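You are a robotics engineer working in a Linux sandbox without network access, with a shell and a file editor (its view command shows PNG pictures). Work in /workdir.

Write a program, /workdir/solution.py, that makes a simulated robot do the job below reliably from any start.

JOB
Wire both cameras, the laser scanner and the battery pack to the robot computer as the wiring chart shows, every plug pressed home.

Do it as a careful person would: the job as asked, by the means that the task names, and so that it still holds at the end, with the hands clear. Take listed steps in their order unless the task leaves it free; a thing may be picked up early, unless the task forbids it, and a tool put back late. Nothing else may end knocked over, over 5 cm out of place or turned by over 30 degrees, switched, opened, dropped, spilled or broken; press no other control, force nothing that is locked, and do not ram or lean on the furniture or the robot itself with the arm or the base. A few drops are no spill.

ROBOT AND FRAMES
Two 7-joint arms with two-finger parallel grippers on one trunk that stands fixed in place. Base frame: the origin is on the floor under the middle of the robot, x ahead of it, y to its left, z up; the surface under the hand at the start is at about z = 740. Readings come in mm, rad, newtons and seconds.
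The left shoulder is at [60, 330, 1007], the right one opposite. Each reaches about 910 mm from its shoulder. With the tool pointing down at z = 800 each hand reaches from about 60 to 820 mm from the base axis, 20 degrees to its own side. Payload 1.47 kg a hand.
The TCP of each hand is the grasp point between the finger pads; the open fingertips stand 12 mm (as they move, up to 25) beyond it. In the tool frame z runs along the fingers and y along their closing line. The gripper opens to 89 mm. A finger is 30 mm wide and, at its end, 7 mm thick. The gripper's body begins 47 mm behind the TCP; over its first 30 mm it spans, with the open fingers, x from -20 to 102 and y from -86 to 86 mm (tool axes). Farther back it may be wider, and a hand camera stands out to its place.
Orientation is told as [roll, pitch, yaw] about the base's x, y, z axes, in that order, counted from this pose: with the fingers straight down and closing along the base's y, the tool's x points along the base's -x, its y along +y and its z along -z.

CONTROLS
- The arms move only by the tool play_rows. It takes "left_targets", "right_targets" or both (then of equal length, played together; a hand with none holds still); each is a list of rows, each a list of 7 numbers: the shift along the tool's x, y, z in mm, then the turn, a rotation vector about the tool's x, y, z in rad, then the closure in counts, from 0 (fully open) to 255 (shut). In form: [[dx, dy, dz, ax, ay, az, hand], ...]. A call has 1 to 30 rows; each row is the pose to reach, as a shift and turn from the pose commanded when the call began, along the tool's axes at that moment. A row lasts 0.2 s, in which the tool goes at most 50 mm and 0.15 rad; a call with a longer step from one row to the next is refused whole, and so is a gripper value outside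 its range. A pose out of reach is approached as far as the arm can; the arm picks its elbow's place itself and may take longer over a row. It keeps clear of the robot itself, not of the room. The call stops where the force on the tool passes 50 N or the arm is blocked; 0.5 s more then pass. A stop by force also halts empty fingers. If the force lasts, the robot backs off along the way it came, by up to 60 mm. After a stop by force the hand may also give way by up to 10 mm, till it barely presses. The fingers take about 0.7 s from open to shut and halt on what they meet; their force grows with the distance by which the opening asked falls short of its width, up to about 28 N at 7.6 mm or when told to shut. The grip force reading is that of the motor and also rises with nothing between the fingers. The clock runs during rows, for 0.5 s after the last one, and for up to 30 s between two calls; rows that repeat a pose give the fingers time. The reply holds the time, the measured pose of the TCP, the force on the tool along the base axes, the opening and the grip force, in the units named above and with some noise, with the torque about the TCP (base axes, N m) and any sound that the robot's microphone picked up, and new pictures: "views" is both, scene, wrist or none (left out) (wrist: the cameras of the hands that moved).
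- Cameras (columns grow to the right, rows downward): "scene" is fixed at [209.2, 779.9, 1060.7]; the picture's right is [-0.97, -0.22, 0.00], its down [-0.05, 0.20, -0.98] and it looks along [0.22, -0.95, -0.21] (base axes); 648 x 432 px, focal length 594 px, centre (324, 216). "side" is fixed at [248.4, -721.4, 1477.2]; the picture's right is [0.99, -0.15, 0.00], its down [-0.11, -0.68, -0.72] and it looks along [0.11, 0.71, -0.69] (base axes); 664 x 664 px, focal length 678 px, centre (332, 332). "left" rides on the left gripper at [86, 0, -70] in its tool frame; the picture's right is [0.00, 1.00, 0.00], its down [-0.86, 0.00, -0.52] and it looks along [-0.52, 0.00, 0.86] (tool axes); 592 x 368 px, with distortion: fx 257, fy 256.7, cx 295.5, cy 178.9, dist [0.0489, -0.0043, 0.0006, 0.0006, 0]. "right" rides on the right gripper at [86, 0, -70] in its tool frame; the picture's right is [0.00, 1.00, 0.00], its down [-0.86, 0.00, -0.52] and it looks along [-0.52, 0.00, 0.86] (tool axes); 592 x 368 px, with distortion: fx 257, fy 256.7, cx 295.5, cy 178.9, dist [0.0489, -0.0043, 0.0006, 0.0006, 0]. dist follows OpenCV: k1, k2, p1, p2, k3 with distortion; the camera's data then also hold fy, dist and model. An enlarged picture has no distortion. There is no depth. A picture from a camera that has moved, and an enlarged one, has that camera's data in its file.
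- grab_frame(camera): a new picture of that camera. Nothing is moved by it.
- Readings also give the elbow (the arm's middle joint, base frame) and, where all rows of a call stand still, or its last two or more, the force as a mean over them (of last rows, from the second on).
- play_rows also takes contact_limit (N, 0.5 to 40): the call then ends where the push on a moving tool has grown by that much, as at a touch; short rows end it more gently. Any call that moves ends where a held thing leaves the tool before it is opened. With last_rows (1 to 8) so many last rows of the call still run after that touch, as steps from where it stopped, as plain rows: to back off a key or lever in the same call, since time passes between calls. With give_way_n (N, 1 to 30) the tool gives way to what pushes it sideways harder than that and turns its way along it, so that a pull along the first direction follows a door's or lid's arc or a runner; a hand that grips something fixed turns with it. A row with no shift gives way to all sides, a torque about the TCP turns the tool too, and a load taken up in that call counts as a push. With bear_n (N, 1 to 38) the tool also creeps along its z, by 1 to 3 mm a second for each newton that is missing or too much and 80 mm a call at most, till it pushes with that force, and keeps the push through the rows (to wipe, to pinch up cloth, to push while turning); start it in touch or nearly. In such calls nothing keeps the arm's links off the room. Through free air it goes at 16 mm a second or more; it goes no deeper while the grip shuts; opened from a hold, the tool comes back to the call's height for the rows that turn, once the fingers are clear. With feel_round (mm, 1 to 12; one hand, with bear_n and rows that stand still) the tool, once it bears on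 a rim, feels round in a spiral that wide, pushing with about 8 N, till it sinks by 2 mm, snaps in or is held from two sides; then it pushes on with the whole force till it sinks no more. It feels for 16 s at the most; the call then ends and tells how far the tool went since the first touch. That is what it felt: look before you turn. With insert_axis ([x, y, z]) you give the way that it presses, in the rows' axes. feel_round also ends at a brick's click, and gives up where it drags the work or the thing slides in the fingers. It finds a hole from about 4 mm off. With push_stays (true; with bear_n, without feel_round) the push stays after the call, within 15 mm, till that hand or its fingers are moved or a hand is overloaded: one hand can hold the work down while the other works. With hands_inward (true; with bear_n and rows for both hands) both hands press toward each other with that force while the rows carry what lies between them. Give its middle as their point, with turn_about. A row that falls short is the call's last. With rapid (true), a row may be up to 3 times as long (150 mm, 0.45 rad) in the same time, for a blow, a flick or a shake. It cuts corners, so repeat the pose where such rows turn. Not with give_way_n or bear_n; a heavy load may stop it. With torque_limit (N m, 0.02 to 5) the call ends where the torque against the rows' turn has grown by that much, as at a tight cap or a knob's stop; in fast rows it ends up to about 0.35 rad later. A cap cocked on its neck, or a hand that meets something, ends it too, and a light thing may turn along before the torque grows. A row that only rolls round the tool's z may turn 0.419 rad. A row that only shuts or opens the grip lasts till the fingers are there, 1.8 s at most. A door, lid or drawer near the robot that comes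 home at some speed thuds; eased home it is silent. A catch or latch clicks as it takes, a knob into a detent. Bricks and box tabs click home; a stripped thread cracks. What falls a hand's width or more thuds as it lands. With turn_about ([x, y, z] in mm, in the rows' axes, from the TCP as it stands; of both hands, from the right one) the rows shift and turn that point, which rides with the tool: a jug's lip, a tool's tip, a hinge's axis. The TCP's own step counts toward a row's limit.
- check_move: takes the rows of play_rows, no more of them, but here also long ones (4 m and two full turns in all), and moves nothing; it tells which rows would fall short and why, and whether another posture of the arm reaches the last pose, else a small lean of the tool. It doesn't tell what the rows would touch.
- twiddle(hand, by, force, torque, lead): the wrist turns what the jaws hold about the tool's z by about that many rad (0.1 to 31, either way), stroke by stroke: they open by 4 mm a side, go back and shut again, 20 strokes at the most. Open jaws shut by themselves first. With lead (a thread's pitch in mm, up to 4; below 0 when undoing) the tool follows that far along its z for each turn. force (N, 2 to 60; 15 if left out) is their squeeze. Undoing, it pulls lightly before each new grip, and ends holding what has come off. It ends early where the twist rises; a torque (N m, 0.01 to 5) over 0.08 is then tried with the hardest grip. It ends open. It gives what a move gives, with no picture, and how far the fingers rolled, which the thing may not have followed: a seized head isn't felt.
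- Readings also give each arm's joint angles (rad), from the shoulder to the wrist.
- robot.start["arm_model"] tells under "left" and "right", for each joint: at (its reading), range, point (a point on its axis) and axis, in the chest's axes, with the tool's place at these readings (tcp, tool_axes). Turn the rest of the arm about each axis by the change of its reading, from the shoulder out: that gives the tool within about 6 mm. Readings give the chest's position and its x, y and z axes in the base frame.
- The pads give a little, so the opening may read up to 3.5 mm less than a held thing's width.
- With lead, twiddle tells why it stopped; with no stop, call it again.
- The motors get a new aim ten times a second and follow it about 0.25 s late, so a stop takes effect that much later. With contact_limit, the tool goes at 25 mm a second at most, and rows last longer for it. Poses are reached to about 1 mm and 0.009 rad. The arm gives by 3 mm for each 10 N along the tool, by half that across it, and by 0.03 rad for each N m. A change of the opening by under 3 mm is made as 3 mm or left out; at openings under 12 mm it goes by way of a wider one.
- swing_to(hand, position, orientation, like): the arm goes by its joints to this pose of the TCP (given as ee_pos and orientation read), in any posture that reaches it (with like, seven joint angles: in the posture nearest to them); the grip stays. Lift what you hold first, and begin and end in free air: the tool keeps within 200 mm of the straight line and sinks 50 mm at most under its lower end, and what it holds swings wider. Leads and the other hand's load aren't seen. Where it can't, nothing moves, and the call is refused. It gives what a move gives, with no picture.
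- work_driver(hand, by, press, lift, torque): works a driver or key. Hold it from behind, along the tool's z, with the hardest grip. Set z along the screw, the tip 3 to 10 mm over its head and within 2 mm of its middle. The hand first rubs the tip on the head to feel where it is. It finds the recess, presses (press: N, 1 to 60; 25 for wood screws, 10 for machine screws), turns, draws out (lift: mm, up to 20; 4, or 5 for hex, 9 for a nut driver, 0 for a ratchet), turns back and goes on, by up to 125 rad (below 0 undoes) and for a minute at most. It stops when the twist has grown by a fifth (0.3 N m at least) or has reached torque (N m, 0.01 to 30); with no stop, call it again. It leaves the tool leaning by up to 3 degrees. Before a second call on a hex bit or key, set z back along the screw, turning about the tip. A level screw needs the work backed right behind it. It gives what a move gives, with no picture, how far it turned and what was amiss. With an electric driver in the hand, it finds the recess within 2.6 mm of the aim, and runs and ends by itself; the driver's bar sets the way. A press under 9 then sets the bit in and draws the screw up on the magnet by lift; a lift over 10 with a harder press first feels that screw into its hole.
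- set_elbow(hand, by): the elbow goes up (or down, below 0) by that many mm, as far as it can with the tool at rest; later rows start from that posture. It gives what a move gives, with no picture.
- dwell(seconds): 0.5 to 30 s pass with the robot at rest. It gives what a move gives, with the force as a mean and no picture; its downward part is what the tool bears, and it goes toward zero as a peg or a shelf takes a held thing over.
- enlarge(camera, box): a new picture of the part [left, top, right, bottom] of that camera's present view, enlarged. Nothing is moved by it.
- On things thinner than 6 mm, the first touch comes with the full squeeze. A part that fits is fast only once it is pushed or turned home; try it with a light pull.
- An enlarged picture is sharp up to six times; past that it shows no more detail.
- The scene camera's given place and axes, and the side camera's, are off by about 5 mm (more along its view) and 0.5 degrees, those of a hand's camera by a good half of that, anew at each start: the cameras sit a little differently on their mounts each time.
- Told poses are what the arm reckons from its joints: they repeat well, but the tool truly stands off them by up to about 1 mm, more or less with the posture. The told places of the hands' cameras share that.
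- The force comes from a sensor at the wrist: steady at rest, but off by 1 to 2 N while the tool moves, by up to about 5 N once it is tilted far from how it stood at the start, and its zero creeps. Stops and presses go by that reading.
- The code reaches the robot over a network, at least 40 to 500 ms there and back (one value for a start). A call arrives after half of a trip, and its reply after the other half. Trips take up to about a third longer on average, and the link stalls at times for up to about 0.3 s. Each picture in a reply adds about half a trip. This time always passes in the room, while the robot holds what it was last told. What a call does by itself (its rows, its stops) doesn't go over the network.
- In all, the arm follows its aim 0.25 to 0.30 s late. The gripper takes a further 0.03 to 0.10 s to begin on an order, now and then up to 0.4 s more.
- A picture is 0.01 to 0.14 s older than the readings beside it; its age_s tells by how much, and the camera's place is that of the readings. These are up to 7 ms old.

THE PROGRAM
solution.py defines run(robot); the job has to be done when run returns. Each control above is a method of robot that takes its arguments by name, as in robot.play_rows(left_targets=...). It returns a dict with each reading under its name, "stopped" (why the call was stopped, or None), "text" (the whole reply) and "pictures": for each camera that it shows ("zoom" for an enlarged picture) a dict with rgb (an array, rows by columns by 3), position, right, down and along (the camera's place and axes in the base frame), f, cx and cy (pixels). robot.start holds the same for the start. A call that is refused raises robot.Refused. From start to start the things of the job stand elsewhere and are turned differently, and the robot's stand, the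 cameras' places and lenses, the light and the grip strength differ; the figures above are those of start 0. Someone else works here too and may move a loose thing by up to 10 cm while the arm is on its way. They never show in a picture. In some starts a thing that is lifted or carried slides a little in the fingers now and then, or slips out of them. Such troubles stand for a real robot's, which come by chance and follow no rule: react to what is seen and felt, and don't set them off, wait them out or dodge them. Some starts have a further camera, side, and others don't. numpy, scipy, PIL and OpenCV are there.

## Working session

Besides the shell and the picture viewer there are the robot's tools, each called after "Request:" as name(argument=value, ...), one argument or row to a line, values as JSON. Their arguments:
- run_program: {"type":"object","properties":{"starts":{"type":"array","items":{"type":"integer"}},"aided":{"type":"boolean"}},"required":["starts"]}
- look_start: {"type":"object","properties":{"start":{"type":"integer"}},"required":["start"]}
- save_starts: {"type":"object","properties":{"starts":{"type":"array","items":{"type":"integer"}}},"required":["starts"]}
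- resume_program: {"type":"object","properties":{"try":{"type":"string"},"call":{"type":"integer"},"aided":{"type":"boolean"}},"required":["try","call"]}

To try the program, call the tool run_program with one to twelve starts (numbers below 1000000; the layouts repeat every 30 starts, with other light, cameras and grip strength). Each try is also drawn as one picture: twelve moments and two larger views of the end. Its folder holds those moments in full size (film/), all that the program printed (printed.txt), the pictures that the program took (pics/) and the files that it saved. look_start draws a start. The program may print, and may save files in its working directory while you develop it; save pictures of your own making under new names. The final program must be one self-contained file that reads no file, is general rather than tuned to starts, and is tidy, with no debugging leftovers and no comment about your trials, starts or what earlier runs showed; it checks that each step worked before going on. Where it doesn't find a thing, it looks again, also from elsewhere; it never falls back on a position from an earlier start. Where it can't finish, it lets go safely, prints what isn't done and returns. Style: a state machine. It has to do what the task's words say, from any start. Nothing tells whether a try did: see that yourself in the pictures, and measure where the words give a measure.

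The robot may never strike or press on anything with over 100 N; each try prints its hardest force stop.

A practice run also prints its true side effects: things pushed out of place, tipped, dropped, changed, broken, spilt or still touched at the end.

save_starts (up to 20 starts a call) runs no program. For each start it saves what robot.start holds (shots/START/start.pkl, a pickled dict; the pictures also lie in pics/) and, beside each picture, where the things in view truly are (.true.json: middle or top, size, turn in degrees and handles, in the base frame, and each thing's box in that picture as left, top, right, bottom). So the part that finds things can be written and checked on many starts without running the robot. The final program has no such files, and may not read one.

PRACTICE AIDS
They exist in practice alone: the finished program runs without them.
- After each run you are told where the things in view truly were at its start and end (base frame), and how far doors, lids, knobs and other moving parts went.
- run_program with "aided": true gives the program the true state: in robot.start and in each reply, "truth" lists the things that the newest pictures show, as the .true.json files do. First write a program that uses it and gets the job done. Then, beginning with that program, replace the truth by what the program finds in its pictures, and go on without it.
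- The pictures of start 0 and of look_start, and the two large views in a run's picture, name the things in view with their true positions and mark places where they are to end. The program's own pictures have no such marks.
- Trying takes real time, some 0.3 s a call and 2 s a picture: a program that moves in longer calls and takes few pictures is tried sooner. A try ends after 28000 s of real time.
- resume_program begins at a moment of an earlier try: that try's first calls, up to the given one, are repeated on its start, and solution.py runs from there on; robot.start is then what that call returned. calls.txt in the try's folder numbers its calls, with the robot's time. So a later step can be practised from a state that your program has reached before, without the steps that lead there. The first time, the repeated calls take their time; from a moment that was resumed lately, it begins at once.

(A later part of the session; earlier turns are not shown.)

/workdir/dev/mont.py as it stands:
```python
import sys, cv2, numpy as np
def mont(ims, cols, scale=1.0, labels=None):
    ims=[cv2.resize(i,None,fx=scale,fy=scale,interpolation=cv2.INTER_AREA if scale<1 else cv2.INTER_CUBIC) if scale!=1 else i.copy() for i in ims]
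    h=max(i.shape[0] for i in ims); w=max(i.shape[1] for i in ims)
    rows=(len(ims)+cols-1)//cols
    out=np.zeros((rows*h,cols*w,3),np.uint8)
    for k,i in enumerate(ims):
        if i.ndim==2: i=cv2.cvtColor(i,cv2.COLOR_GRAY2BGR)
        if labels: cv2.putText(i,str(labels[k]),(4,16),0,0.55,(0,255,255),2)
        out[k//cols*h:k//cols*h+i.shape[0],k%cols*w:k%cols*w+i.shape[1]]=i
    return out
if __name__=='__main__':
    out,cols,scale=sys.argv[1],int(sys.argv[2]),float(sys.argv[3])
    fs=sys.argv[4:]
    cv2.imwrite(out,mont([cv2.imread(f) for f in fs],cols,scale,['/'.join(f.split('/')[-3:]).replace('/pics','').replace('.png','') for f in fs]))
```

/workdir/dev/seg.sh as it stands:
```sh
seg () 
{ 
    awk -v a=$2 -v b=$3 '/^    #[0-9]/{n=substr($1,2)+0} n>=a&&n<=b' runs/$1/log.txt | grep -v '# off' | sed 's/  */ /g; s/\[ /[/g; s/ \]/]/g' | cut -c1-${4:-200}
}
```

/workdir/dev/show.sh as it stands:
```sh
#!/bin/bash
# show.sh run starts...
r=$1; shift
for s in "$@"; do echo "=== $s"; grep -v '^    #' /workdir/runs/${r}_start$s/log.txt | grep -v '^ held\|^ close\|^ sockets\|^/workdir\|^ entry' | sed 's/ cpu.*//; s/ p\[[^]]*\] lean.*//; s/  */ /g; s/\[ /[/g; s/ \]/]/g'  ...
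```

Request:
run_program(
  starts=[112,113,114,115,116,117,118,119,120,121,122,123],
)

```text
start 112: the program ran to its end; ended at 583 s after 388 calls; force stops 0; side effects: none; picture: runs/037_start112/film.png
truly, at the start (base frame, mm): green lead middle [487.0, 56.0, 743.0]; green plug middle [469.0, 223.0, 746.0], turned 6.0 degrees; green plug middle [504.0, -111.0, 746.0], turned 6.0 degrees; red lead middle [553.0, -86.0, 743.0]; red plug middle [546.0, 59.0, 746.0], turned 3.0 degrees; red plug middle [559.0, -232.0, 746.0], turned 3.0 degrees; orange lead middle [420.0, -63.0, 743.0]; orange plug middle [432.0, 122.0, 745.0], turned -4.0 degrees; orange plug middle [408.0, -248.0, 745.0], turned -4.0 degrees; purple lead middle [373.0, 47.0, 743.0]; purple plug middle [375.0, 253.0, 745.0], turned 0.0 degrees; purple plug middle [371.0, -158.0, 745.0], turned 0.0 degrees; drive unit middle [438.0, -332.0, 771.0], turned -90.0 degrees
truly, at the end (base frame, mm): green lead middle [631.0, 82.0, 880.0]; green plug middle [611.0, 150.0, 790.0], turned 88.0 degrees; green plug middle [625.0, 4.0, 801.0], turned -90.0 degrees; red lead middle [632.0, -60.0, 877.0]; red plug middle [624.0, -32.0, 802.0], turned 120.0 degrees; red plug middle [614.0, -106.0, 797.0], turned -123.0 degrees; orange lead middle [635.0, 143.0, 891.0]; orange plug middle [639.0, 227.0, 802.0], turned 91.0 degrees; orange plug middle [625.0, 40.0, 803.0], turned -91.0 degrees; purple lead middle [637.0, -63.0, 886.0]; purple plug middle [624.0, 76.0, 803.0], turned 91.0 degrees; purple plug middle [639.0, -183.0, 803.0], turned -90.0 degrees; drive unit middle [438.0, -332.0, 771.0], turned -90.0 degrees; battery middle [545.0, -330.0, 751.0], turned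 -86.0 degrees; drive unit middle [438.0, -418.0, 771.0], turned -90.0 degrees; motor board middle [545.0, -410.0, 751.0], turned -93.0 degrees
All eight plugs are home.

start 113: the program ran to its end; ended at 515 s after 409 calls; force stops 0; side effects: none; picture: runs/037_start113/film.png
truly, at the start (base frame, mm): green lead middle [461.0, -69.0, 743.0]; green plug middle [456.0, 98.0, 746.0], turned 2.0 degrees; green plug middle [467.0, -236.0, 746.0], turned 2.0 degrees; red lead middle [544.0, 92.0, 743.0]; red plug middle [533.0, 237.0, 746.0], turned 4.0 degrees; red plug middle [553.0, -53.0, 746.0], turned 4.0 degrees; orange lead middle [428.0, 28.0, 743.0]; orange plug middle [433.0, 213.0, 745.0], turned -2.0 degrees; orange plug middle [422.0, -158.0, 745.0], turned -2.0 degrees; purple lead middle [370.0, 48.0, 743.0]; purple plug middle [367.0, 254.0, 745.0], turned 1.0 degrees; purple plug middle [372.0, -157.0, 745.0], turned 1.0 degrees; drive unit middle [438.0, -332.0, 771.0], turned -90.0 degrees; battery middle [545.0, -330.0, 751.0], turned -86.0 degrees; drive unit middle [438.0, -418.0, 771.0], turned -90.0 degrees; motor board middle [545.0, -410.0, 751.0], turned -93.0 degrees
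truly, at the end (base frame, mm): green lead middle [631.0, 69.0, 878.0]; green plug middle [611.0, 150.0, 791.0], turned 91.0 degrees; green plug middle [625.0, 4.0, 801.0], turned -90.0 degrees; red lead middle [605.0, -63.0, 875.0]; red plug middle [615.0, -106.0, 796.0], turned 144.0 degrees; red plug middle [625.0, -32.0, 803.0], turned -89.0 degrees; orange lead middle [642.0, 132.0, 891.0]; orange plug middle [639.0, 227.0, 803.0], turned 92.0 degrees; orange plug middle [625.0, 40.0, 803.0], turned -91.0 degrees; purple lead middle [637.0, -63.0, 887.0]; purple plug middle [625.0, 76.0, 803.0], turned 89.0 degrees; purple plug middle [639.0, -183.0, 803.0], turned -88.0 degrees; drive unit middle [438.0, -332.0, 771.0], turned -90.0 degrees; battery middle [545.0, -330.0, 751.0], turned -86.0 degrees; drive unit middle [438.0, -418.0, 771.0], turned -90.0 degrees; motor board middle [545.0, -410.0, 751.0], turned -93.0 degrees
All eight plugs are home.

start 114: the program ran to its end; ended at 559 s after 435 calls; force stops 0; side effects: none; picture: runs/037_start114/film.png
truly, at the start (base frame, mm): green lead middle [331.0, -64.0, 743.0]; green plug middle [324.0, 100.0, 746.0], turned -7.0 degrees; green plug middle [342.0, -229.0, 746.0], turned -4.0 degrees; red lead middle [375.0, -136.0, 744.0]; red plug middle [329.0, 1.0, 746.0], turned 25.0 degrees; red plug middle [399.0, -279.0, 746.0], turned 8.0 degrees; orange lead middle [335.0, -86.0, 744.0]; orange plug middle [381.0, 93.0, 745.0], turned -8.0 degrees; orange plug middle [289.0, -265.0, 745.0], turned -9.0 degrees; purple lead middle [249.0, -125.0, 743.0]; purple plug middle [233.0, 80.0, 745.0], turned 5.0 degrees; purple plug middle [266.0, -330.0, 745.0], turned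 5.0 degrees; drive unit middle [288.0, -432.0, 771.0], turned -90.0 degrees; battery middle [395.0, -430.0, 751.0], turned -86.0 degrees; drive unit middle [288.0, -518.0, 771.0], turned -90.0 degrees; motor board middle [395.0, -510.0, 751.0], turned -93.0 degrees
truly, at the end (base frame, mm): green lead middle [477.0, -20.0, 881.0]; green plug middle [461.0, 50.0, 790.0], turned 90.0 degrees; green plug middle [475.0, -96.0, 801.0], turned -91.0 degrees; red lead middle [482.0, -174.0, 878.0]; red plug middle [475.0, -132.0, 802.0], turned 62.0 degrees; red plug middle [465.0, -205.0, 797.0], turned -75.0 degrees; orange lead middle [503.0, 25.0, 885.0]; orange plug middle [488.0, 127.0, 803.0], turned 89.0 degrees; orange plug middle [475.0, -60.0, 803.0], turned -90.0 degrees; purple lead middle [490.0, -163.0, 887.0]; purple plug middle [475.0, -24.0, 803.0], turned 90.0 degrees; purple plug middle [489.0, -283.0, 803.0], turned -90.0 degrees; drive unit middle [288.0, -432.0, 771.0], turned -90.0 degrees; battery middle [395.0, -430.0, 751.0], turned -86.0 degrees; drive unit middle [288.0, -518.0, 771.0], turned -90.0 degrees; motor board middle [395.0, -510.0, 751.0], turned -93.0 degrees
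All eight plugs are home.

start 115: the program ran to its end; ended at 624 s after 437 calls; force stops 0; side effects: none; picture: runs/037_start115/film.png
truly, at the start (base frame, mm): green lead middle [332.0, 100.0, 743.0]; green plug middle [330.0, 267.0, 746.0], turned 1.0 degrees; green plug middle [335.0, -68.0, 746.0], turned 1.0 degrees; red lead middle [384.0, 54.0, 743.0]; red plug middle [394.0, 200.0, 746.0], turned -5.0 degrees; red plug middle [371.0, -91.0, 746.0], turned -4.0 degrees; orange lead middle [284.0, 60.0, 743.0]; orange plug middle [273.0, 245.0, 745.0], turned 3.0 degrees; orange plug middle [293.0, -125.0, 745.0], turned 3.0 degrees; purple lead middle [213.0, -22.0, 743.0]; purple plug middle [214.0, 184.0, 745.0], turned 0.0 degrees; purple plug middle [213.0, -227.0, 745.0], turned 0.0 degrees; wiring chart middle [683.0, 4.0, 873.0], turned -87.0 degrees; battery middle [395.0, -280.0, 751.0], turned -86.0 degrees; drive unit middle [288.0, -282.0, 771.0], turned -90.0 degrees; top deck middle [505.0, -320.0, 748.0], turned -88.0 degrees
truly, at the end (base frame, mm): green lead middle [488.0, 120.0, 876.0]; green plug middle [461.0, 200.0, 791.0], turned 89.0 degrees; green plug middle [475.0, 54.0, 801.0], turned -91.0 degrees; red lead middle [467.0, -26.0, 878.0]; red plug middle [464.0, -56.0, 797.0], turned 120.0 degrees; red plug middle [475.0, 17.0, 803.0], turned -92.0 degrees; orange lead middle [493.0, 200.0, 881.0]; orange plug middle [488.0, 277.0, 803.0], turned 89.0 degrees; orange plug middle [475.0, 90.0, 803.0], turned -89.0 degrees; purple lead middle [495.0, 1.0, 887.0]; purple plug middle [475.0, 126.0, 803.0], turned 90.0 degrees; purple plug middle [489.0, -133.0, 803.0], turned -91.0 degrees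; drive unit middle [288.0, -282.0, 771.0], turned -90.0 degrees; battery middle [395.0, -280.0, 751.0], turned -86.0 degrees; drive unit middle [288.0, -368.0, 771.0], turned -90.0 degrees; motor board middle [395.0, -360.0, 751.0], turned -93.0 degrees
All eight plugs are home.

start 116: the program ran to its end; ended at 589 s after 434 calls; force stops 0; side effects: none; picture: runs/037_start116/film.png
truly, at the start (base frame, mm): green lead middle [397.0, -76.0, 743.0]; green plug middle [377.0, 91.0, 746.0], turned 8.0 degrees; green plug middle [424.0, -241.0, 746.0], turned 13.0 degrees; red lead middle [427.0, 0.0, 743.0]; red plug middle [428.0, 146.0, 746.0], turned -1.0 degrees; red plug middle [427.0, -145.0, 746.0], turned 2.0 degrees; orange lead middle [336.0, -65.0, 743.0]; orange plug middle [328.0, 120.0, 745.0], turned 2.0 degrees; orange plug middle [343.0, -250.0, 745.0], turned 2.0 degrees; purple lead middle [293.0, -13.0, 743.0]; purple plug middle [297.0, 193.0, 745.0], turned -1.0 degrees; purple plug middle [289.0, -218.0, 745.0], turned -1.0 degrees; drive unit middle [338.0, -382.0, 771.0], turned -90.0 degrees; battery middle [445.0, -380.0, 751.0], turned -86.0 degrees; drive unit middle [338.0, -468.0, 771.0], turned -90.0 degrees; motor board middle [445.0, -460.0, 751.0], turned -93.0 degrees
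truly, at the end (base frame, mm): green lead middle [529.0, 30.0, 881.0]; green plug middle [511.0, 100.0, 790.0], turned 90.0 degrees; green plug middle [525.0, -46.0, 801.0], turned -90.0 degrees; red lead middle [508.0, -115.0, 872.0]; red plug middle [515.0, -156.0, 796.0], turned 154.0 degrees; red plug middle [525.0, -82.0, 802.0], turned -87.0 degrees; orange lead middle [525.0, 90.0, 832.0]; orange plug middle [538.0, 177.0, 803.0], turned 89.0 degrees; orange plug middle [525.0, -10.0, 803.0], turned -88.0 degrees; purple lead middle [512.0, -117.0, 870.0]; purple plug middle [525.0, 26.0, 803.0], turned 89.0 degrees; purple plug middle [539.0, -233.0, 803.0], turned -90.0 degrees; drive unit middle [338.0, -382.0, 771.0], turned -90.0 degrees; battery middle [445.0, -380.0, 751.0], turned -86.0 degrees; drive unit middle [338.0, -468.0, 771.0], turned -90.0 degrees; motor board middle [445.0, -460.0, 751.0], turned -93.0 degrees
All eight plugs are home.

start 117: the program ran to its end; ended at 640 s after 485 calls; force stops 0; side effects: none; picture: runs/037_start117/film.png
truly, at the start (base frame, mm): green lead middle [496.0, 98.0, 743.0]; green plug middle [508.0, 265.0, 746.0], turned 1.0 degrees; green plug middle [459.0, -64.0, 746.0], turned -17.0 degrees; red lead middle [552.0, 134.0, 743.0]; red plug middle [559.0, 279.0, 746.0], turned -3.0 degrees; red plug middle [544.0, -12.0, 746.0], turned -3.0 degrees; orange lead middle [455.0, 48.0, 743.0]; orange plug middle [405.0, 227.0, 745.0], turned 16.0 degrees; orange plug middle [507.0, -130.0, 745.0], turned 17.0 degrees; purple lead middle [394.0, 141.0, 743.0]; purple plug middle [379.0, 346.0, 745.0], turned 4.0 degrees; purple plug middle [410.0, -64.0, 745.0], turned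 4.0 degrees; drive unit middle [438.0, -232.0, 771.0], turned -90.0 degrees; drive unit middle [438.0, -318.0, 771.0], turned -90.0 degrees; battery middle [545.0, -230.0, 751.0], turned -86.0 degrees; motor board middle [545.0, -310.0, 751.0], turned -93.0 degrees
truly, at the end (base frame, mm): green lead middle [639.0, 180.0, 877.0]; green plug middle [611.0, 250.0, 791.0], turned 90.0 degrees; green plug middle [625.0, 104.0, 801.0], turned -92.0 degrees; red lead middle [627.0, 65.0, 832.0]; red plug middle [615.0, -5.0, 796.0], turned 90.0 degrees; red plug middle [625.0, 68.0, 802.0], turned -91.0 degrees; orange lead middle [641.0, 250.0, 884.0]; orange plug middle [639.0, 327.0, 802.0], turned 90.0 degrees; orange plug middle [625.0, 140.0, 803.0], turned -88.0 degrees; purple lead middle [634.0, 37.0, 887.0]; purple plug middle [625.0, 176.0, 802.0], turned 88.0 degrees; purple plug middle [639.0, -83.0, 803.0], turned -88.0 degrees; drive unit middle [438.0, -232.0, 771.0], turned -90.0 degrees; battery middle [545.0, -230.0, 751.0], turned -86.0 degrees; drive unit middle [438.0, -318.0, 771.0], turned -90.0 degrees; motor board middle [545.0, -310.0, 751.0], turned -93.0 degrees
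take: the fingers have too little of the red plug
carry: the left arm finds no way
All eight plugs are home.

start 118: the program ran to its end; ended at 632 s after 409 calls; force stops 0; side effects: none; picture: runs/037_start118/film.png
truly, at the start (base frame, mm): green lead middle [364.0, 52.0, 744.0]; green plug middle [380.0, 218.0, 746.0], turned -5.0 degrees; green plug middle [327.0, -109.0, 746.0], turned -21.0 degrees; red lead middle [442.0, 108.0, 743.0]; red plug middle [452.0, 254.0, 746.0], turned -4.0 degrees; red plug middle [431.0, -37.0, 746.0], turned -4.0 degrees; orange lead middle [344.0, -7.0, 743.0]; orange plug middle [311.0, 176.0, 745.0], turned 9.0 degrees; orange plug middle [374.0, -189.0, 745.0], turned 5.0 degrees; purple lead middle [280.0, 52.0, 743.0]; purple plug middle [267.0, 257.0, 745.0], turned 4.0 degrees; purple plug middle [293.0, -153.0, 745.0], turned 4.0 degrees; battery middle [445.0, -280.0, 751.0], turned -86.0 degrees; drive unit middle [337.0, -282.0, 771.0], turned -90.0 degrees; wiring chart middle [751.0, -67.0, 873.0], turned -91.0 degrees; top deck middle [555.0, -320.0, 748.0], turned -88.0 degrees
truly, at the end (base frame, mm): green lead middle [532.0, 130.0, 880.0]; green plug middle [511.0, 200.0, 791.0], turned 91.0 degrees; green plug middle [525.0, 54.0, 801.0], turned -90.0 degrees; red lead middle [523.0, -32.0, 875.0]; red plug middle [515.0, -56.0, 796.0], turned 97.0 degrees; red plug middle [525.0, 18.0, 802.0], turned -90.0 degrees; orange lead middle [535.0, 195.0, 890.0]; orange plug middle [538.0, 277.0, 803.0], turned 91.0 degrees; orange plug middle [525.0, 90.0, 803.0], turned -90.0 degrees; purple lead middle [540.0, -13.0, 886.0]; purple plug middle [525.0, 126.0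, 803.0], turned 91.0 degrees; purple plug middle [539.0, -133.0, 803.0], turned -90.0 degrees; drive unit middle [337.0, -282.0, 771.0], turned -90.0 degrees; battery middle [445.0, -280.0, 751.0], turned -86.0 degrees; drive unit middle [337.0, -368.0, 771.0], turned -90.0 degrees; motor board middle [445.0, -360.0, 751.0], turned -93.0 degrees
All eight plugs are home.

start 119: the program ran to its end; ended at 616 s after 442 calls; force stops 0; side effects: none; picture: runs/037_start119/film.png
truly, at the start (base frame, mm): green lead middle [444.0, 80.0, 743.0]; green plug middle [469.0, 246.0, 746.0], turned -9.0 degrees; green plug middle [419.0, -85.0, 746.0], turned -9.0 degrees; red lead middle [471.0, -18.0, 743.0]; red plug middle [472.0, 128.0, 746.0], turned -1.0 degrees; red plug middle [469.0, -164.0, 746.0], turned -1.0 degrees; orange lead middle [376.0, -66.0, 743.0]; orange plug middle [409.0, 116.0, 745.0], turned -10.0 degrees; orange plug middle [343.0, -249.0, 745.0], turned -9.0 degrees; purple lead middle [368.0, -50.0, 744.0]; purple plug middle [324.0, 149.0, 745.0], turned 5.0 degrees; purple plug middle [424.0, -247.0, 745.0], turned 11.0 degrees; drive unit middle [387.0, -332.0, 771.0], turned -90.0 degrees; battery middle [495.0, -330.0, 751.0], turned -86.0 degrees; drive unit middle [387.0, -418.0, 771.0], turned -90.0 degrees; motor board middle [495.0, -410.0, 751.0], turned -93.0 degrees
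truly, at the end (base frame, mm): green lead middle [587.0, 80.0, 878.0]; green plug middle [561.0, 150.0, 791.0], turned 89.0 degrees; green plug middle [575.0, 4.0, 801.0], turned -91.0 degrees; red lead middle [580.0, -78.0, 878.0]; red plug middle [575.0, -32.0, 802.0], turned 57.0 degrees; red plug middle [564.0, -106.0, 796.0], turned -93.0 degrees; orange lead middle [593.0, 130.0, 891.0]; orange plug middle [589.0, 227.0, 803.0], turned 91.0 degrees; orange plug middle [575.0, 40.0, 803.0], turned -90.0 degrees; purple lead middle [571.0, -52.0, 842.0]; purple plug middle [575.0, 76.0, 803.0], turned 90.0 degrees; purple plug middle [589.0, -183.0, 803.0], turned -90.0 degrees; drive unit middle [387.0, -332.0, 771.0], turned -90.0 degrees; battery middle [495.0, -330.0, 751.0], turned -86.0 degrees; drive unit middle [387.0, -418.0, 771.0], turned -90.0 degrees; motor board middle [495.0, -410.0, 751.0], turned -93.0 degrees
carry: the right arm finds no way
All eight plugs are home.

start 120: the program ran to its end; ended at 553 s after 398 calls; force stops 0; side effects: none; picture: runs/037_start120/film.png
truly, at the start (base frame, mm): green lead middle [336.0, 16.0, 743.0]; green plug middle [338.0, 183.0, 746.0], turned -1.0 degrees; green plug middle [334.0, -152.0, 746.0], turned -1.0 degrees; red lead middle [385.0, -99.0, 743.0]; red plug middle [379.0, 46.0, 746.0], turned 2.0 degrees; red plug middle [389.0, -245.0, 746.0], turned 2.0 degrees; orange lead middle [314.0, -126.0, 743.0]; orange plug middle [317.0, 59.0, 745.0], turned -8.0 degrees; orange plug middle [342.0, -308.0, 745.0], turned 12.0 degrees; purple lead middle [259.0, -62.0, 743.0]; purple plug middle [260.0, 143.0, 745.0], turned 0.0 degrees; purple plug middle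 [259.0, -267.0, 745.0], turned 0.0 degrees; drive unit middle [287.0, -382.0, 771.0], turned -90.0 degrees; battery middle [395.0, -380.0, 751.0], turned -86.0 degrees; wiring chart middle [751.0, 5.0, 873.0], turned -87.0 degrees
truly, at the end (base frame, mm): green lead middle [484.0, 31.0, 879.0]; green plug middle [461.0, 100.0, 791.0], turned 89.0 degrees; green plug middle [475.0, -46.0, 801.0], turned -91.0 degrees; red lead middle [476.0, -127.0, 879.0]; red plug middle [475.0, -82.0, 802.0], turned 90.0 degrees; red plug middle [466.0, -156.0, 797.0], turned -102.0 degrees; orange lead middle [494.0, 81.0, 891.0]; orange plug middle [489.0, 177.0, 803.0], turned 92.0 degrees; orange plug middle [475.0, -10.0, 803.0], turned -89.0 degrees; purple lead middle [485.0, -113.0, 887.0]; purple plug middle [475.0, 26.0, 803.0], turned 92.0 degrees; purple plug middle [489.0, -233.0, 803.0], turned -89.0 degrees; drive unit middle [287.0, -382.0, 771.0], turned -90.0 degrees; battery middle [395.0, -380.0, 751.0], turned -86.0 degrees; drive unit middle [287.0, -468.0, 771.0], turned -90.0 degrees; motor board middle [395.0, -460.0, 751.0], turned -93.0 degrees
carry: the right arm finds no way
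All eight plugs are home.

start 121: the program ran to its end; ended at 609 s after 477 calls; force stops 0; side effects: none; picture: runs/037_start121/film.png
truly, at the start (base frame, mm): green lead middle [345.0, 72.0, 743.0]; green plug middle [341.0, 240.0, 746.0], turned 1.0 degrees; green plug middle [349.0, -95.0, 746.0], turned 1.0 degrees; red lead middle [395.0, 95.0, 743.0]; red plug middle [390.0, 241.0, 746.0], turned 1.0 degrees; red plug middle [397.0, -50.0, 746.0], turned 1.0 degrees; orange lead middle [284.0, 107.0, 743.0]; orange plug middle [295.0, 293.0, 745.0], turned -4.0 degrees; orange plug middle [272.0, -78.0, 745.0], turned -4.0 degrees; purple lead middle [236.0, 133.0, 743.0]; purple plug middle [236.0, 338.0, 745.0], turned 0.0 degrees; purple plug middle [236.0, -73.0, 745.0], turned 0.0 degrees; battery middle [395.0, -230.0, 751.0], turned -86.0 degrees; drive unit middle [288.0, -232.0, 771.0], turned -90.0 degrees; wiring chart middle [729.0, 138.0, 873.0], turned -98.0 degrees; top deck middle [505.0, -270.0, 748.0], turned -88.0 degrees
truly, at the end (base frame, mm): green lead middle [485.0, 180.0, 879.0]; green plug middle [461.0, 250.0, 791.0], turned 90.0 degrees; green plug middle [475.0, 104.0, 801.0], turned -90.0 degrees; red lead middle [472.0, 32.0, 877.0]; red plug middle [465.0, -6.0, 796.0], turned 59.0 degrees; red plug middle [475.0, 68.0, 802.0], turned -94.0 degrees; orange lead middle [490.0, 247.0, 888.0]; orange plug middle [489.0, 327.0, 803.0], turned 89.0 degrees; orange plug middle [475.0, 140.0, 803.0], turned -90.0 degrees; purple lead middle [490.0, 38.0, 886.0]; purple plug middle [475.0, 176.0, 802.0], turned 90.0 degrees; purple plug middle [489.0, -83.0, 802.0], turned -93.0 degrees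; drive unit middle [288.0, -232.0, 771.0], turned -90.0 degrees; battery middle [395.0, -230.0, 751.0], turned -86.0 degrees; drive unit middle [288.0, -318.0, 771.0], turned -90.0 degrees; motor board middle [395.0, -310.0, 751.0], turned -93.0 degrees
All eight plugs are home.

start 122: the program ran to its end; ended at 1021 s after 682 calls; force stops 0; side effects: none; picture: runs/037_start122/film.png
truly, at the start (base frame, mm): green lead middle [326.0, 33.0, 743.0]; green plug middle [304.0, 199.0, 746.0], turned 7.0 degrees; green plug middle [347.0, -133.0, 746.0], turned 7.0 degrees; red lead middle [377.0, -79.0, 743.0]; red plug middle [347.0, 64.0, 746.0], turned 12.0 degrees; red plug middle [407.0, -221.0, 746.0], turned 12.0 degrees; orange lead middle [311.0, -84.0, 743.0]; orange plug middle [268.0, 97.0, 745.0], turned 13.0 degrees; orange plug middle [354.0, -264.0, 745.0], turned 13.0 degrees; purple lead middle [242.0, 50.0, 743.0]; purple plug middle [260.0, 254.0, 745.0], turned -5.0 degrees; purple plug middle [224.0, -155.0, 745.0], turned -5.0 degrees; battery middle [395.0, -330.0, 751.0], turned -86.0 degrees; drive unit middle [288.0, -332.0, 771.0], turned -90.0 degrees; top deck middle [505.0, -370.0, 748.0], turned -88.0 degrees; motor board middle [395.0, -410.0, 751.0], turned -93.0 degrees
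truly, at the end (base frame, mm): green lead middle [471.0, 110.0, 815.0]; green plug middle [461.0, 150.0, 791.0], turned 90.0 degrees; green plug middle [475.0, 4.0, 801.0], turned -90.0 degrees; red lead middle [489.0, -60.0, 874.0]; red plug middle [475.0, -32.0, 802.0], turned 151.0 degrees; red plug middle [465.0, -106.0, 796.0], turned -124.0 degrees; orange lead middle [478.0, 136.0, 830.0]; orange plug middle [489.0, 227.0, 803.0], turned -90.0 degrees; orange plug middle [475.0, 40.0, 803.0], turned 92.0 degrees; purple lead middle [496.0, -69.0, 871.0]; purple plug middle [475.0, 76.0, 803.0], turned 90.0 degrees; purple plug middle [489.0, -183.0, 803.0], turned -89.0 degrees; drive unit middle [288.0, -332.0, 771.0], turned -90.0 degrees; battery middle [395.0, -330.0, 751.0], turned -86.0 degrees; drive unit middle [288.0, -418.0, 771.0], turned -90.0 degrees; motor board middle [395.0, -410.0, 751.0], turned -93.0 degrees
press: the green plug is not seen in the hand
release: the green plug did not snap home in LASER
press: the orange plug is not in the hand
All eight plugs are home.

start 123: the program ran to its end; ended at 516 s after 461 calls; force stops 0; side effects: none; picture: runs/037_start123/film.png
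truly, at the start (base frame, mm): green lead middle [367.0, -39.0, 743.0]; green plug middle [366.0, 128.0, 746.0], turned -1.0 degrees; green plug middle [380.0, -206.0, 746.0], turned 6.0 degrees; red lead middle [375.0, -134.0, 743.0]; red plug middle [376.0, 12.0, 746.0], turned 0.0 degrees; red plug middle [378.0, -280.0, 746.0], turned 4.0 degrees; orange lead middle [279.0, -166.0, 743.0]; orange plug middle [275.0, 18.0, 745.0], turned -9.0 degrees; orange plug middle [302.0, -349.0, 745.0], turned 0.0 degrees; purple lead middle [293.0, -69.0, 743.0]; purple plug middle [293.0, 136.0, 745.0], turned -1.0 degrees; purple plug middle [268.0, -269.0, 745.0], turned -20.0 degrees; drive unit middle [288.0, -432.0, 771.0], turned -90.0 degrees; battery middle [395.0, -430.0, 751.0], turned -86.0 degrees; wiring chart middle [703.0, -84.0, 873.0], turned -89.0 degrees; top deck middle [505.0, -470.0, 748.0], turned -88.0 degrees
truly, at the end (base frame, mm): green lead middle [478.0, -31.0, 879.0]; green plug middle [461.0, 50.0, 791.0], turned 90.0 degrees; green plug middle [475.0, -96.0, 801.0], turned -90.0 degrees; red lead middle [486.0, -178.0, 876.0]; red plug middle [475.0, -132.0, 802.0], turned 91.0 degrees; red plug middle [465.0, -206.0, 796.0], turned -121.0 degrees; orange lead middle [480.0, 41.0, 836.0]; orange plug middle [489.0, 127.0, 803.0], turned 88.0 degrees; orange plug middle [475.0, -60.0, 803.0], turned -91.0 degrees; purple lead middle [486.0, -169.0, 880.0]; purple plug middle [475.0, -24.0, 803.0], turned 90.0 degrees; purple plug middle [489.0, -283.0, 803.0], turned -89.0 degrees; drive unit middle [288.0, -432.0, 771.0], turned -90.0 degrees; battery middle [395.0, -430.0, 751.0], turned -86.0 degrees; drive unit middle [288.0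, -518.0, 771.0], turned -90.0 degrees; motor board middle [395.0, -510.0, 751.0], turned -93.0 degrees
carry: the left arm finds no way
All eight plugs are home.
```

```bash
cd /workdir; for s in 122; do dev/show.sh 037 $s | grep -v '^ under\|^UPPER' | cut -c1-170; done
```

```text
=== 122
 plug red p[-128.4 41.9 746.3] d[-21 98 0] roll-4 [0.91, 0.93] d003
 plug red p[-68.1 -243.5 746.6] d[20 -98 1] roll3 [0.84, 0.76] d005
#36 TASK red BATT right y-243 plan7.9 grasp0.9 (-1, 72)
 press 1 SNAP at [-0.4 0.4 2.6] 1.9@4 3.0@7 3.9@9 5.2@13 9.6@9 9.6@15 9.6@21 end [0.7 0.] [0.9 -0.5]
 plug red p[-108. 31.7 751.7] d[-85 38 -38] roll19 [0.87, 0.97] d010
#76 TASK red 12 V right y32 plan1.9 grasp0.1 (-1, 72)
 press 1 SNAP at [-0.6 -0.2 2.5] 1.8@4 2.8@7 3.8@8 4.8@11 5.8@15 9.5@11 9.6@19 end [0.7 -0.1] [0.6 1.9]
 plug green p[-127.6 -154. 746.3] d[13 -99 1] roll0 [0.49, 0.29] d015
 plug green p[-171. 174.8 746.2] d[-13 99 1] roll-1 [0.46, 0.68] d017
#114 TASK green NET left y-154 plan5.0 grasp1.1 (1, 45)
 press 1 SNAP at [0.2 0.3 2.7] 2.5@2 3.9@4 6.6@3 7.8@6 8.3@10 8.9@12 9.3@14 13.4@12 13.5@18 end [-0.1 0.1] [0.8 -0.9]
 plug green p[-147.7 154. 748.5] d[-90 43 -2] roll90 [0.91, 0.88] d022
#153 TASK green LASER left y154 plan28.5 grasp2.1 (1, 55)
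 plug green p[-147.1 153.7 748.8] d[-90 43 -2] roll89 [0.95, 0.97] d024
#166 TASK green LASER left y154 plan28.3 grasp2.0 (1, 55)
#166 DONE search
 fail d029 [[0.14]] 
!! press: the green plug is not seen in the hand
!! release: the green plug did not snap home in LASER
 standing red [-0.6 0.4 0.2] [0.72, 0.83] d030
 standing red None [0.68, 0.0] d032
 standing green None [0.0, 0.0] d034
 standing red [-0.3 -0.7 -0.2] [0.79, 0.82] d036
 standing red [-0.2 0.3 0.5] [0.86, 0.44] d038
INSPECT home ['12 V', 'BATT']
 standing green None [0.0, 0.0] d040
 standing green [-0.4 -0.8 2.4] [0.68, 0.88] d042
 noplug green [510.9 85.4 765.6] ['d044', 'd045']
 noplug green [470.9 17.4 797.6] ['d046', 'd047']
#246 TASK green LASER STANDING right y127 plan6.6 grasp1.0 (-1, 62)
 standing green [-0.4 -0.6 1.7] [0.66, 0.76] d048
#259 TASK green LASER right y127 plan6.8 grasp1.0 (-1, 62)
#259 DONE search
#272 DONE hoist
#276 DONE lay_down
 plug green p[-177.9 25.6 745.8] d[-79 62 0] roll0 [0.97, 0.98] d052
 noplug green [326.9 153.4 753.6] ['d054', 'd055']
 noplug green [348.9 179.4 746.6] ['d056', 'd057']
#289 TASK green NET right y26 plan2.9 grasp0.0 (-1, 72)
 press 1 SNAP at [-0.2 0.2 3.] 2.3@1 4.2@4 6.8@3 7.8@6 8.5@10 9.2@12 9.9@17 13.4@13 13.5@17 end [-0.1 0.] [-0.3 0.1]
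 plug green p[-69. 89.5 750.] d[100 0 -1] roll54 [0.96, 0.97] d061
#328 TASK green LASER right y90 plan13.8 grasp5.7 (-1, 80)
 press 1 SNAP at [-0.1 0.2 2.6] 2.1@3 2.8@7 3.0@10 7.2@8 7.8@10 8.2@12 9.0@15 9.3@17 13.3@15 13.5@19 end [1.1 -0.5] [0.7 0.]
 plug orange p[-120.6 -286.6 744.7] d[23 -97 1] roll-0 [0.47, 0.26] d066
 plug orange p[-208.9 74.8 744.8] d[-11 99 1] roll0 [0.65, 0.76] d068
#374 TASK orange CAM B right y-287 plan7.8 grasp0.1 (-1, 72)
 press 1 SNAP at [-0.2 -0.3 2.7] 1.3@4 1.9@6 3.1@8 3.9@11 4.5@14 8.6@10 8.8@15 8.8@21 end [0.6 -0.3] [1.8 1.6]
 plug orange p[-212.1 101.1 744.4] d[-50 86 0] roll-1 [0.81, 0.9] d073
#416 TASK orange LEFT right y101 plan8.0 grasp0.1 (-1, 72)
 press 1 MISS at [-0.2 -0.1 4.1] -3.5@8 -3.5@10 -2.9@12 end [0.8 -1.6] [1.8 -0.6]
!! press: the orange plug is not in the hand
#458 TASK orange NONE
 standing orange [-0.3 -0.2 -0.4] [0.88, 0.81] d078
#472 TASK orange CAM B left y18 plan7.3 grasp0.0 (-1, 72)
#472 DONE search
#485 DONE hoist
#489 DONE lay_down
 plug orange p[-206.5 40.4 744.8] d[78 -63 0] roll0 [0.88, 0.92] d082
 plug orange p[-158.1 -163.4 752.8] d[-35 -83 -43] roll-18 [0.87, 0.82] d084
#500 TASK orange LEFT right y40 plan12.6 grasp0.1 (-1, 72)
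 press 1 SNAP at [0.6 0.3 2.2] 1.6@3 2.1@5 2.7@8 3.8@9 4.4@11 4.9@14 9.1@10 9.1@14 9.1@18 end [0.3 0.3] [0.7 1.3]
 plug orange p[-137.2 110.7 745.1] d[74 -68 0] roll1 [0.93, 0.99] d089
#543 TASK orange CAM B right y111 plan9.9 grasp0.7 (-1, 80)
 press 1 SNAP at [0.3 0.4 2.4] 1.2@4 2.1@6 3.3@8 3.6@10 4.7@14 8.9@12 8.9@15 9.0@20 end [0.5 -0.1] [0.2 0.2]
 plug purple p[-215. 230.4 744.7] d[19 98 2] roll-2 [0.86, 0.9] d094
 plug purple p[-251. -178. 744.9] d[-9 -100 2] roll-2 [0.87, 0.9] d096
#589 TASK purple CAM A right y230 plan8.4 grasp2.3 (1, 35)
 press 1 SNAP at [-0. -0.6 2.7] 1.1@6 2.6@5 2.9@8 4.6@11 5.1@13 5.4@14 9.2@12 9.3@16 9.5@21 end [0. 0.4] [0.5 1.2]
 plug purple p[-222.3 -146.9 744.9] d[-93 -36 0] roll-0 [0.92, 0.92] d101
#629 TASK purple RIGHT left y-147 plan11.0 grasp0.1 (-1, 72)
 press 1 SNAP at [0.4 -0. 2.1] 1.9@3 2.5@5 4.0@8 4.5@10 4.8@12 5.5@15 9.2@12 9.3@15 9.2@20 end [-0.3 -0.3] [1. -0.2]
 standing red [-0.1 0.2 0.7] [0.74, 0.78] d106
 standing red [0.5 0.3 0.9] [0.92, 0.98] d108
 standing green [0. -0.1 0.4] [0.91, 0.93] d110
 standing green [-0.3 -0.5 0.5] [0.84, 0.87] d112
 standing orange [-0.2 0. 0.3] [0.94, 0.84] d114
 standing orange [-0.3 -0.2 0.3] [0.59, 0.74] d116
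 standing purple [-0.1 -0.3 0.4] [0.89, 0.9] d118
 standing purple [0.2 0.4 0.3] [0.71, 0.54] d120
INSPECT home ['12 V', 'BATT', 'CAM A', 'CAM B', 'LASER', 'LEFT', 'NET', 'RIGHT']
!! All eight plugs are home.
real 1240
```

View /workdir/runs/037_start122/film.png

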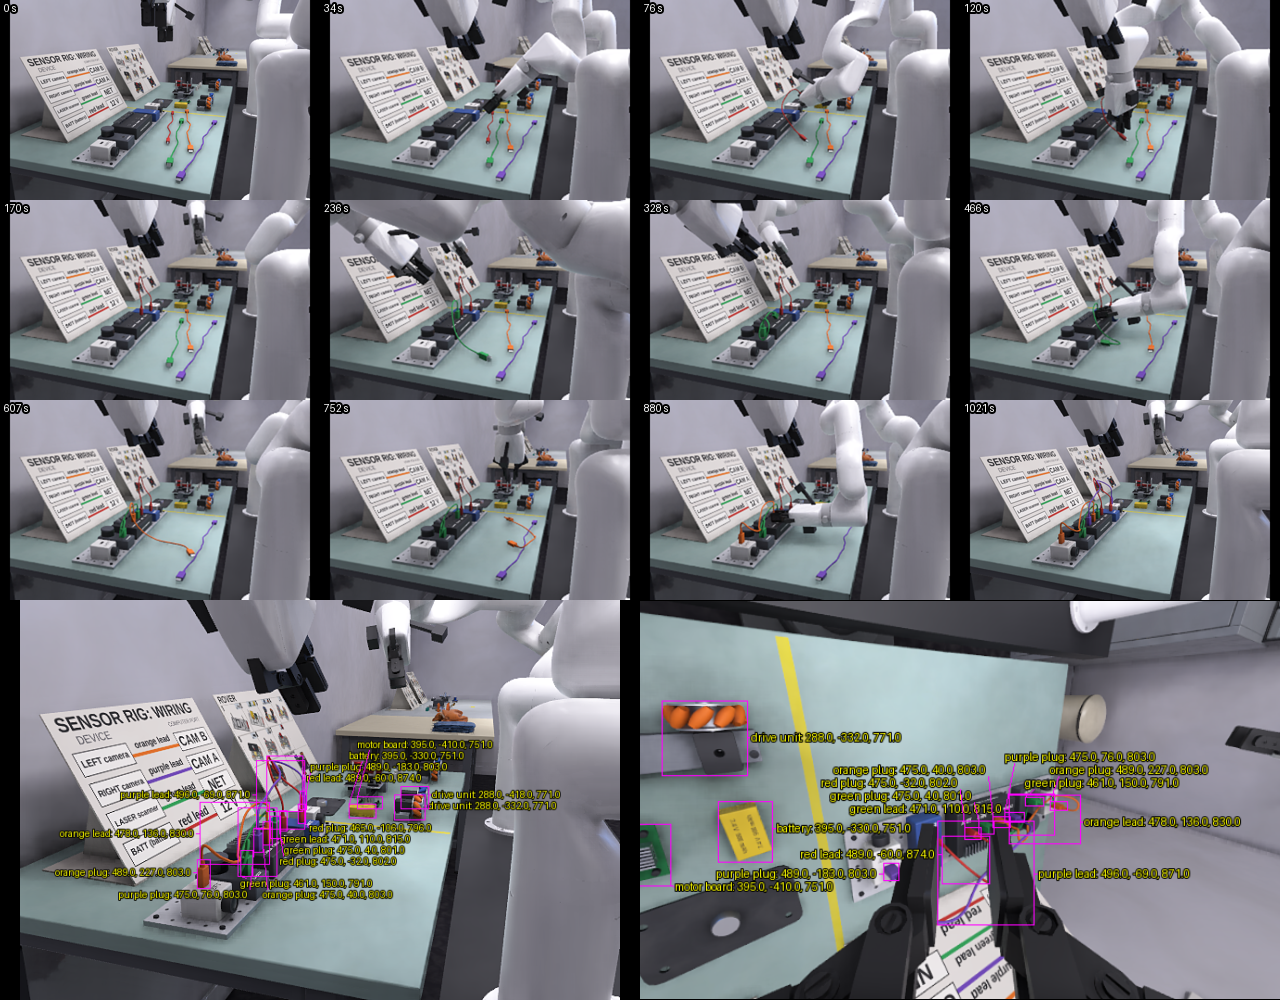

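```bash
cd /workdir; . dev/seg.sh; seg 037_start122 167 205 175 | grep -v '# off' | head -60; echo; seg 037_start122 424 446 175 | grep -v '# off' | head -40; python dev/mont.py /tmp/m.png 4 0.55 runs/037_start122/d02[6-9]_*.jpg runs/037_start122/d07[5-7]_*.jpg
```

```text
 #167 play_ l t248 p[315.2 309.1 1063.8] q[1. -1.1 -0.9 2.3 -0.1 1.6 -2.8] F[-0.4 0.3 0.] M[-2. -5. 5.] gap23.1 
 #168 swing l t250 p[322.1 259.7 1011.9] q[0.6 -0.7 -0.2 2.5 -0.1 1.4 -2.7] F[-0.5 0.1 0.2] M[-2. -8. 1.] gap23.1 
 #169 swing l t252 p[329.7 209.9 961.2] q[0.1 -0.2 0.4 2.3 -0.1 1.5 -2.7] F[-0.1 0.6 0.4] M[-9. -5. 2.] gap23.1 
 #170 swing l t253 p[336.5 160.3 910.2] q[-0.4 0.2 1.1 2.1 -0.2 1.6 -2.8] F[-0.4 0.1 0.2] M[-2. -6. -1.] gap23.1 
 #171 play_ l t255 p[336.4 160.5 802.7] q[-0.3 0.5 0.9 2.2 -0.4 1.4 -2.6] F[-0.7 0.5 0.] M[-5. -9. 0.] gap23.1 
 close p[-148. 154.2 748.3] d[-90 43 -2] roll90 cost2.1 (1, 55) p[-0.5 -0. 27.6] lean55.0 yaw-0.0 roll-80.0 [0.99] d026
 #173 play_ l t258 p[337.2 164.4 785.6] q[-0.3 0.5 0.9 2.2 -0.4 1.3 -2.6] F[-0.6 0.2 -0.1] M[0. -6. -2.] gap23.1 
 #174 play_ l t260 p[338.9 166.5 772.] q[-0.3 0.6 0.9 2.2 -0.5 1.3 -2.6] F[-0.5 -0.1 0.] M[2. -7. -3.] gap23.1 
 #175 play_ l t261 p[338.9 166.6 772.2] q[-0.3 0.6 0.9 2.2 -0.5 1.3 -2.6] F[-0.5 0.1 0.7] M[0. -9. -2.] gap12.5 
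 #176 play_ l t264 p[338.5 166.6 850.] q[-0.4 0.3 1. 2.2 -0.3 1.4 -2.7] F[-1. 0.2 -0.4] M[0. -10. -3.] gap12.5 
 held p[-0.4 -0.1 28.2] lean54.6 yaw-0.7 roll-89.9 area 73 gap 12.5 [0.89] d027
 #178 swing l t266 p[357.9 174.6 852.] q[-0. 0.1 0.6 2.2 -0.2 1.3 -1.9] F[-0.6 0.1 -0.4] M[-1. -7. -3.] gap11.9 
 #179 swing l t268 p[378.7 183.2 853.5] q[0.3 -0.1 0.2 2.4 -0.2 1. -1.1] F[-0.8 0.3 -0.1] M[-6. -12. -4.] gap11.9 
 #180 swing l t270 p[399.1 192.3 854.4] q[0.6 -0.2 -0.2 2.6 -0.1 0.6 -0.5] F[-0.6 -0.1 -0.3] M[-5. -10. -2.] gap11.9 
 #181 swing l t272 p[420. 200.3 855.4] q[1.1 -0.4 -0.9 2.8 0. 0.4 0.] F[-0.4 -1.7 -0.4] M[-8. -11. -3.] gap11.9 
 #182 swing l t273 p[440.2 210.1 857.1] q[1.4 -0.7 -1.5 2.7 -0. 0.4 0.7] F[-0.5 -0.3 -0.3] M[-5. -7. 2.] gap11.9 
 #183 swing l t275 p[460.3 218.1 858.9] q[1.6 -0.9 -1.7 2.5 0. 0.6 1.4] F[-0.6 0.3 -0.2] M[-4. -6. 6.] gap11.9 heard: pop
 #184 play_ l t277 p[460.4 173.5 853.7] q[1.7 -0.9 -1.7 2.5 0.1 0.5 1.4] F[-0.6 0.3 -0.2] M[-3. -6. 7.] gap11.9 
 sockets 1 origin [474.9 22.4 0.6] LASER[0.2 -0. 0.1]
 entry head180 away [-0. 1.] cost2.0
 #186 play_ l t278 p[460.6 174.1 836.8] q[1.7 -0.9 -1.8 2.5 0.1 0.5 1.4] F[-0.6 0.3 -0.3] M[-4. -6. 8.] gap11.9 
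 held p[-0.5 -0. 28.1] lean54.5 yaw0.0 roll-88.7 area 73 gap 11.9 [0.74] d028
 #188 play_ l t280 p[460.5 173.9 831.4] q[1.8 -1. -1.8 2.5 0.1 0.5 1.4] F[-0.5 0.5 0.] M[-1. -5. 6.] gap11.9 
 #189 play_ l t282 p[460.7 174. 823.5] q[1.8 -1. -1.8 2.5 0.1 0.5 1.4] F[-0.6 0.2 -0.1] M[-1. -7. 8.] gap11.9 
 #190 play_ l t284 p[460.1 174.4 818.6] q[1.8 -1. -1.8 2.5 0.1 0.4 1.4] F[0.7 0.6 1.6] M[-6. -11. 9.] gap11.9 
 #191 play_ l t285 p[460.3 173.9 817.2] q[1.8 -1. -1.8 2.5 0.1 0.5 1.4] F[1.7 0.6 4.6] M[-15. -16. 14.] gap11.9 
 #192 play_ l t286 p[460.7 174.2 814.6] q[1.8 -1. -1.9 2.5 0.1 0.5 1.4] F[0.9 -0.7 3.9] M[-15. -16. 16.] gap11.9 
 #193 play_ l t288 p[459.9 174.4 813.3] q[1.8 -1. -1.9 2.5 0.1 0.4 1.4] F[1.9 -1.1 6.3] M[-21. -17. 13.] gap11.9 
 #194 play_ l t289 p[460.4 174.2 812.2] q[1.8 -1. -1.9 2.5 0.1 0.4 1.4] F[-1.5 2.5 12.7] M[-24. -1. 2.] gap11.9 
 #195 play_ l t291 p[460.3 174.2 810.8] q[1.8 -1. -1.9 2.5 0.1 0.4 1.4] F[0.1 0.7 14.] M[-31. -14. 9.] gap11.9 
 #196 play_ l t292 p[460.1 174.3 809.7] q[1.8 -1. -1.9 2.5 0. 0.4 1.3] F[1.1 -0.9 17.5] M[-36. -16. 6.] gap11.9 
 #197 play_ l t293 p[460.1 174.2 809.7] q[1.8 -1. -1.9 2.5 0. 0.4 1.3] F[0.3 0.3 0.7] M[4. -13. 5.] gap11.9 
 fail d029 [[0.14]] 
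!! press: the green plug is not seen in the hand
 #199 play_ l t295 p[460.1 174.2 809.7] q[1.8 -1. -1.9 2.5 0. 0.4 1.3] F[-0.2 0.2 0.2] M[0. -10. 4.] gap11.9 
 #200 play_ l t296 p[460.1 174.3 809.7] q[1.8 -1. -1.9 2.5 0. 0.4 1.3] F[-0.3 0.4 0.2] M[-1. -4. 4.] gap16.8 
 #201 play_ l t300 p[458.8 233.9 939.8] q[1.4 -0.9 -1.5 2.4 0.1 0.8 1.5] F[-0.6 0.5 -0.2] M[-6. -6. 8.] gap16.8 
!! release: the green plug did not snap home in LASER
 #202 play_ l t301 p[458.8 233.9 939.7] q[1.4 -0.9 -1.5 2.4 0.1 0.8 1.5] F[-0.7 0.5 -0.2] M[-5. -7. 9.] gap24.1 
 #203 play_ l t302 p[458.2 258.8 986.7] q[1.3 -0.9 -1.4 2.4 0.1 1. 1.5] F[-0.6 0.4 0.] M[-3. -7. 9.] gap24.1 
 #204 swing l t304 p[383.3 317. 1066.1] q[0.6 -0.7 -0.8 2.3 0.3 1.4 2.2] F[-0.4 0.4 0.1] M[-3. -4. 5.] gap24.1 
 #205 swing l t306 p[315.4 309.3 1063.7] q[-0.1 -0.5 -0.3 2.3 0.4 1.7 2.8] F[-0.8 -0.3 0.3] M[3. -10. 5.] gap24.1 
 standing red [-0.6 0.4 0.2] [0.72, 0.83] d030
 standing red None [0.68, 0.0] d032
 standing green None [0.0, 0.0] d034

 #424 play_ r t627 p[269. 115. 770.4] q[-0. 0.7 1. 2.3 -0.7 0.4 2.5] F[1.4 -0.8 3.6] M[2. 27. 8.] gap18.2 
 #425 play_ r t629 p[267.4 114.4 850.4] q[-0.2 0.6 1.3 2.3 -0.5 0.6 2.4] F[1.2 0.3 -1.1] M[0. 18. 5.] gap17.2 
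 held p[-8.3 -0.3 26.1] lean-70.8 yaw1.1 roll-7.3 area 37 gap 17.2 [0.6] d076
 #427 swing r t632 p[341.4 143.2 796.6] q[0.3 0.8 1. 1.9 -1.1 1.1 2.4] F[0.6 -0.4 -0.7] M[5. 9. 0.] gap17.2 
 #428 swing r t633 p[422.8 234.9 869.3] q[0.9 0.9 0.6 1.5 -1.8 1.6 2.3] F[0.2 -0.4 -0.7] M[2. -3. 7.] gap17.2 
 #429 play_ r t635 p[467.4 229.6 864.3] q[0.9 0.9 0.6 1.5 -1.8 1.5 2.3] F[0.3 -1.1 -0.6] M[5. -1. 17.] gap17.2 
 sockets 1 origin [474.9 22.4 0.6] LEFT[-0.2 0.1 -0.1]
 entry head0 away [-1. 0.1] cost0.0
 #431 play_ r t636 p[467.2 229.5 844.1] q[0.9 1. 0.5 1.5 -1.8 1.5 2.3] F[0.7 -0.6 -0.4] M[3. 3. 10.] gap17.2 
 held p[-9.2 -0.5 26.9] lean-71.5 yaw-0.0 roll-8.2 area 26 gap 17.2 [0.62] d077
 #433 play_ r t638 p[466.5 230.4 838.9] q[0.9 1. 0.5 1.4 -1.8 1.5 2.3] F[0.6 -0.7 -0.4] M[2. 3. 10.] gap17.2 
 #434 play_ r t640 p[466.3 230.3 832.8] q[0.9 1. 0.5 1.4 -1.8 1.5 2.3] F[-0.1 -1.4 2.3] M[5. 5. 16.] gap17.2 
 #435 play_ r t642 p[465.9 230.5 832.] q[0.9 1. 0.5 1.4 -1.8 1.5 2.3] F[-2.2 -2.7 10.7] M[-10. -6. 12.] gap17.2 
 #436 play_ r t643 p[465.3 230.4 831.9] q[0.9 1. 0.5 1.4 -1.8 1.5 2.3] F[-0.4 0.3 12.] M[0. -20. 19.] gap17.2 
 #437 play_ r t644 p[464.8 231.6 831.3] q[0.9 1. 0.5 1.4 -1.8 1.5 2.3] F[-1.8 -0.6 14.] M[-6. -23. 16.] gap17.2 
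 press 1 back_out at [-0.2 -0.1 4.1] -3.5@8 -3.5@10 -2.9@12 end [0.8 -1.6] [1.8 -0.6]
 #438 play_ r t646 p[465.8 231.5 833.9] q[0.9 1. 0.5 1.4 -1.8 1.5 2.3] F[0.8 -0.8 -0.2] M[5. 4. 11.] gap0.0 stopped in row 4 (right hand): the held thing left the tool; the co
 #439 play_ r t647 p[464.6 230.3 831.7] q[0.9 1. 0.5 1.4 -1.8 1.5 2.3] F[0.6 -0.5 0.1] M[2. 4. 6.] gap0.0 
 #440 play_ r t649 p[464.7 229.6 825.5] q[0.9 1. 0.5 1.4 -1.8 1.5 2.3] F[0. -0.5 0.5] M[4. 5. 9.] gap0.0 
!! press: the orange plug is not in the hand
 #441 play_ r t650 p[464.7 229.5 825.4] q[0.9 1. 0.5 1.4 -1.8 1.5 2.3] F[0.8 -0.7 -0.1] M[3. 5. 10.] gap24.1 
 #442 play_ r t652 p[385.7 240.5 859.4] q[1. 0.9 0.6 1.5 -1.7 1.6 2.3] F[0.5 -0.7 -0.4] M[4. 3. 11.] gap24.1 
 #443 swing r t654 p[425.2 178.4 935.6] q[1.1 0.7 0.3 1.6 -1.5 1.6 1.5] F[0.5 -0.9 0.3] M[7. 11. 12.] gap24.1 
 #444 swing r t656 p[455.9 98.9 1010.5] q[1.1 0.5 0.1 1.7 -1.3 1.6 0.7] F[0.4 -1.3 -0.3] M[7. 4. 13.] gap24.1 
 #445 swing r t658 p[469.7 9.2 1066.] q[1.2 0.2 -0.1 1.8 -1. 1.5 -0.1] F[0.4 -0.9 -0.3] M[5. 3. 3.] gap24.1 
 #446 swing r t660 p[467.2 -77.3 1089.6] q[1.1 -0. -0.1 1.9 -0.8 1.5 -0.9] F[0.4 -0.6 -0.3] M[5. 3. -1.] gap24.1 
```

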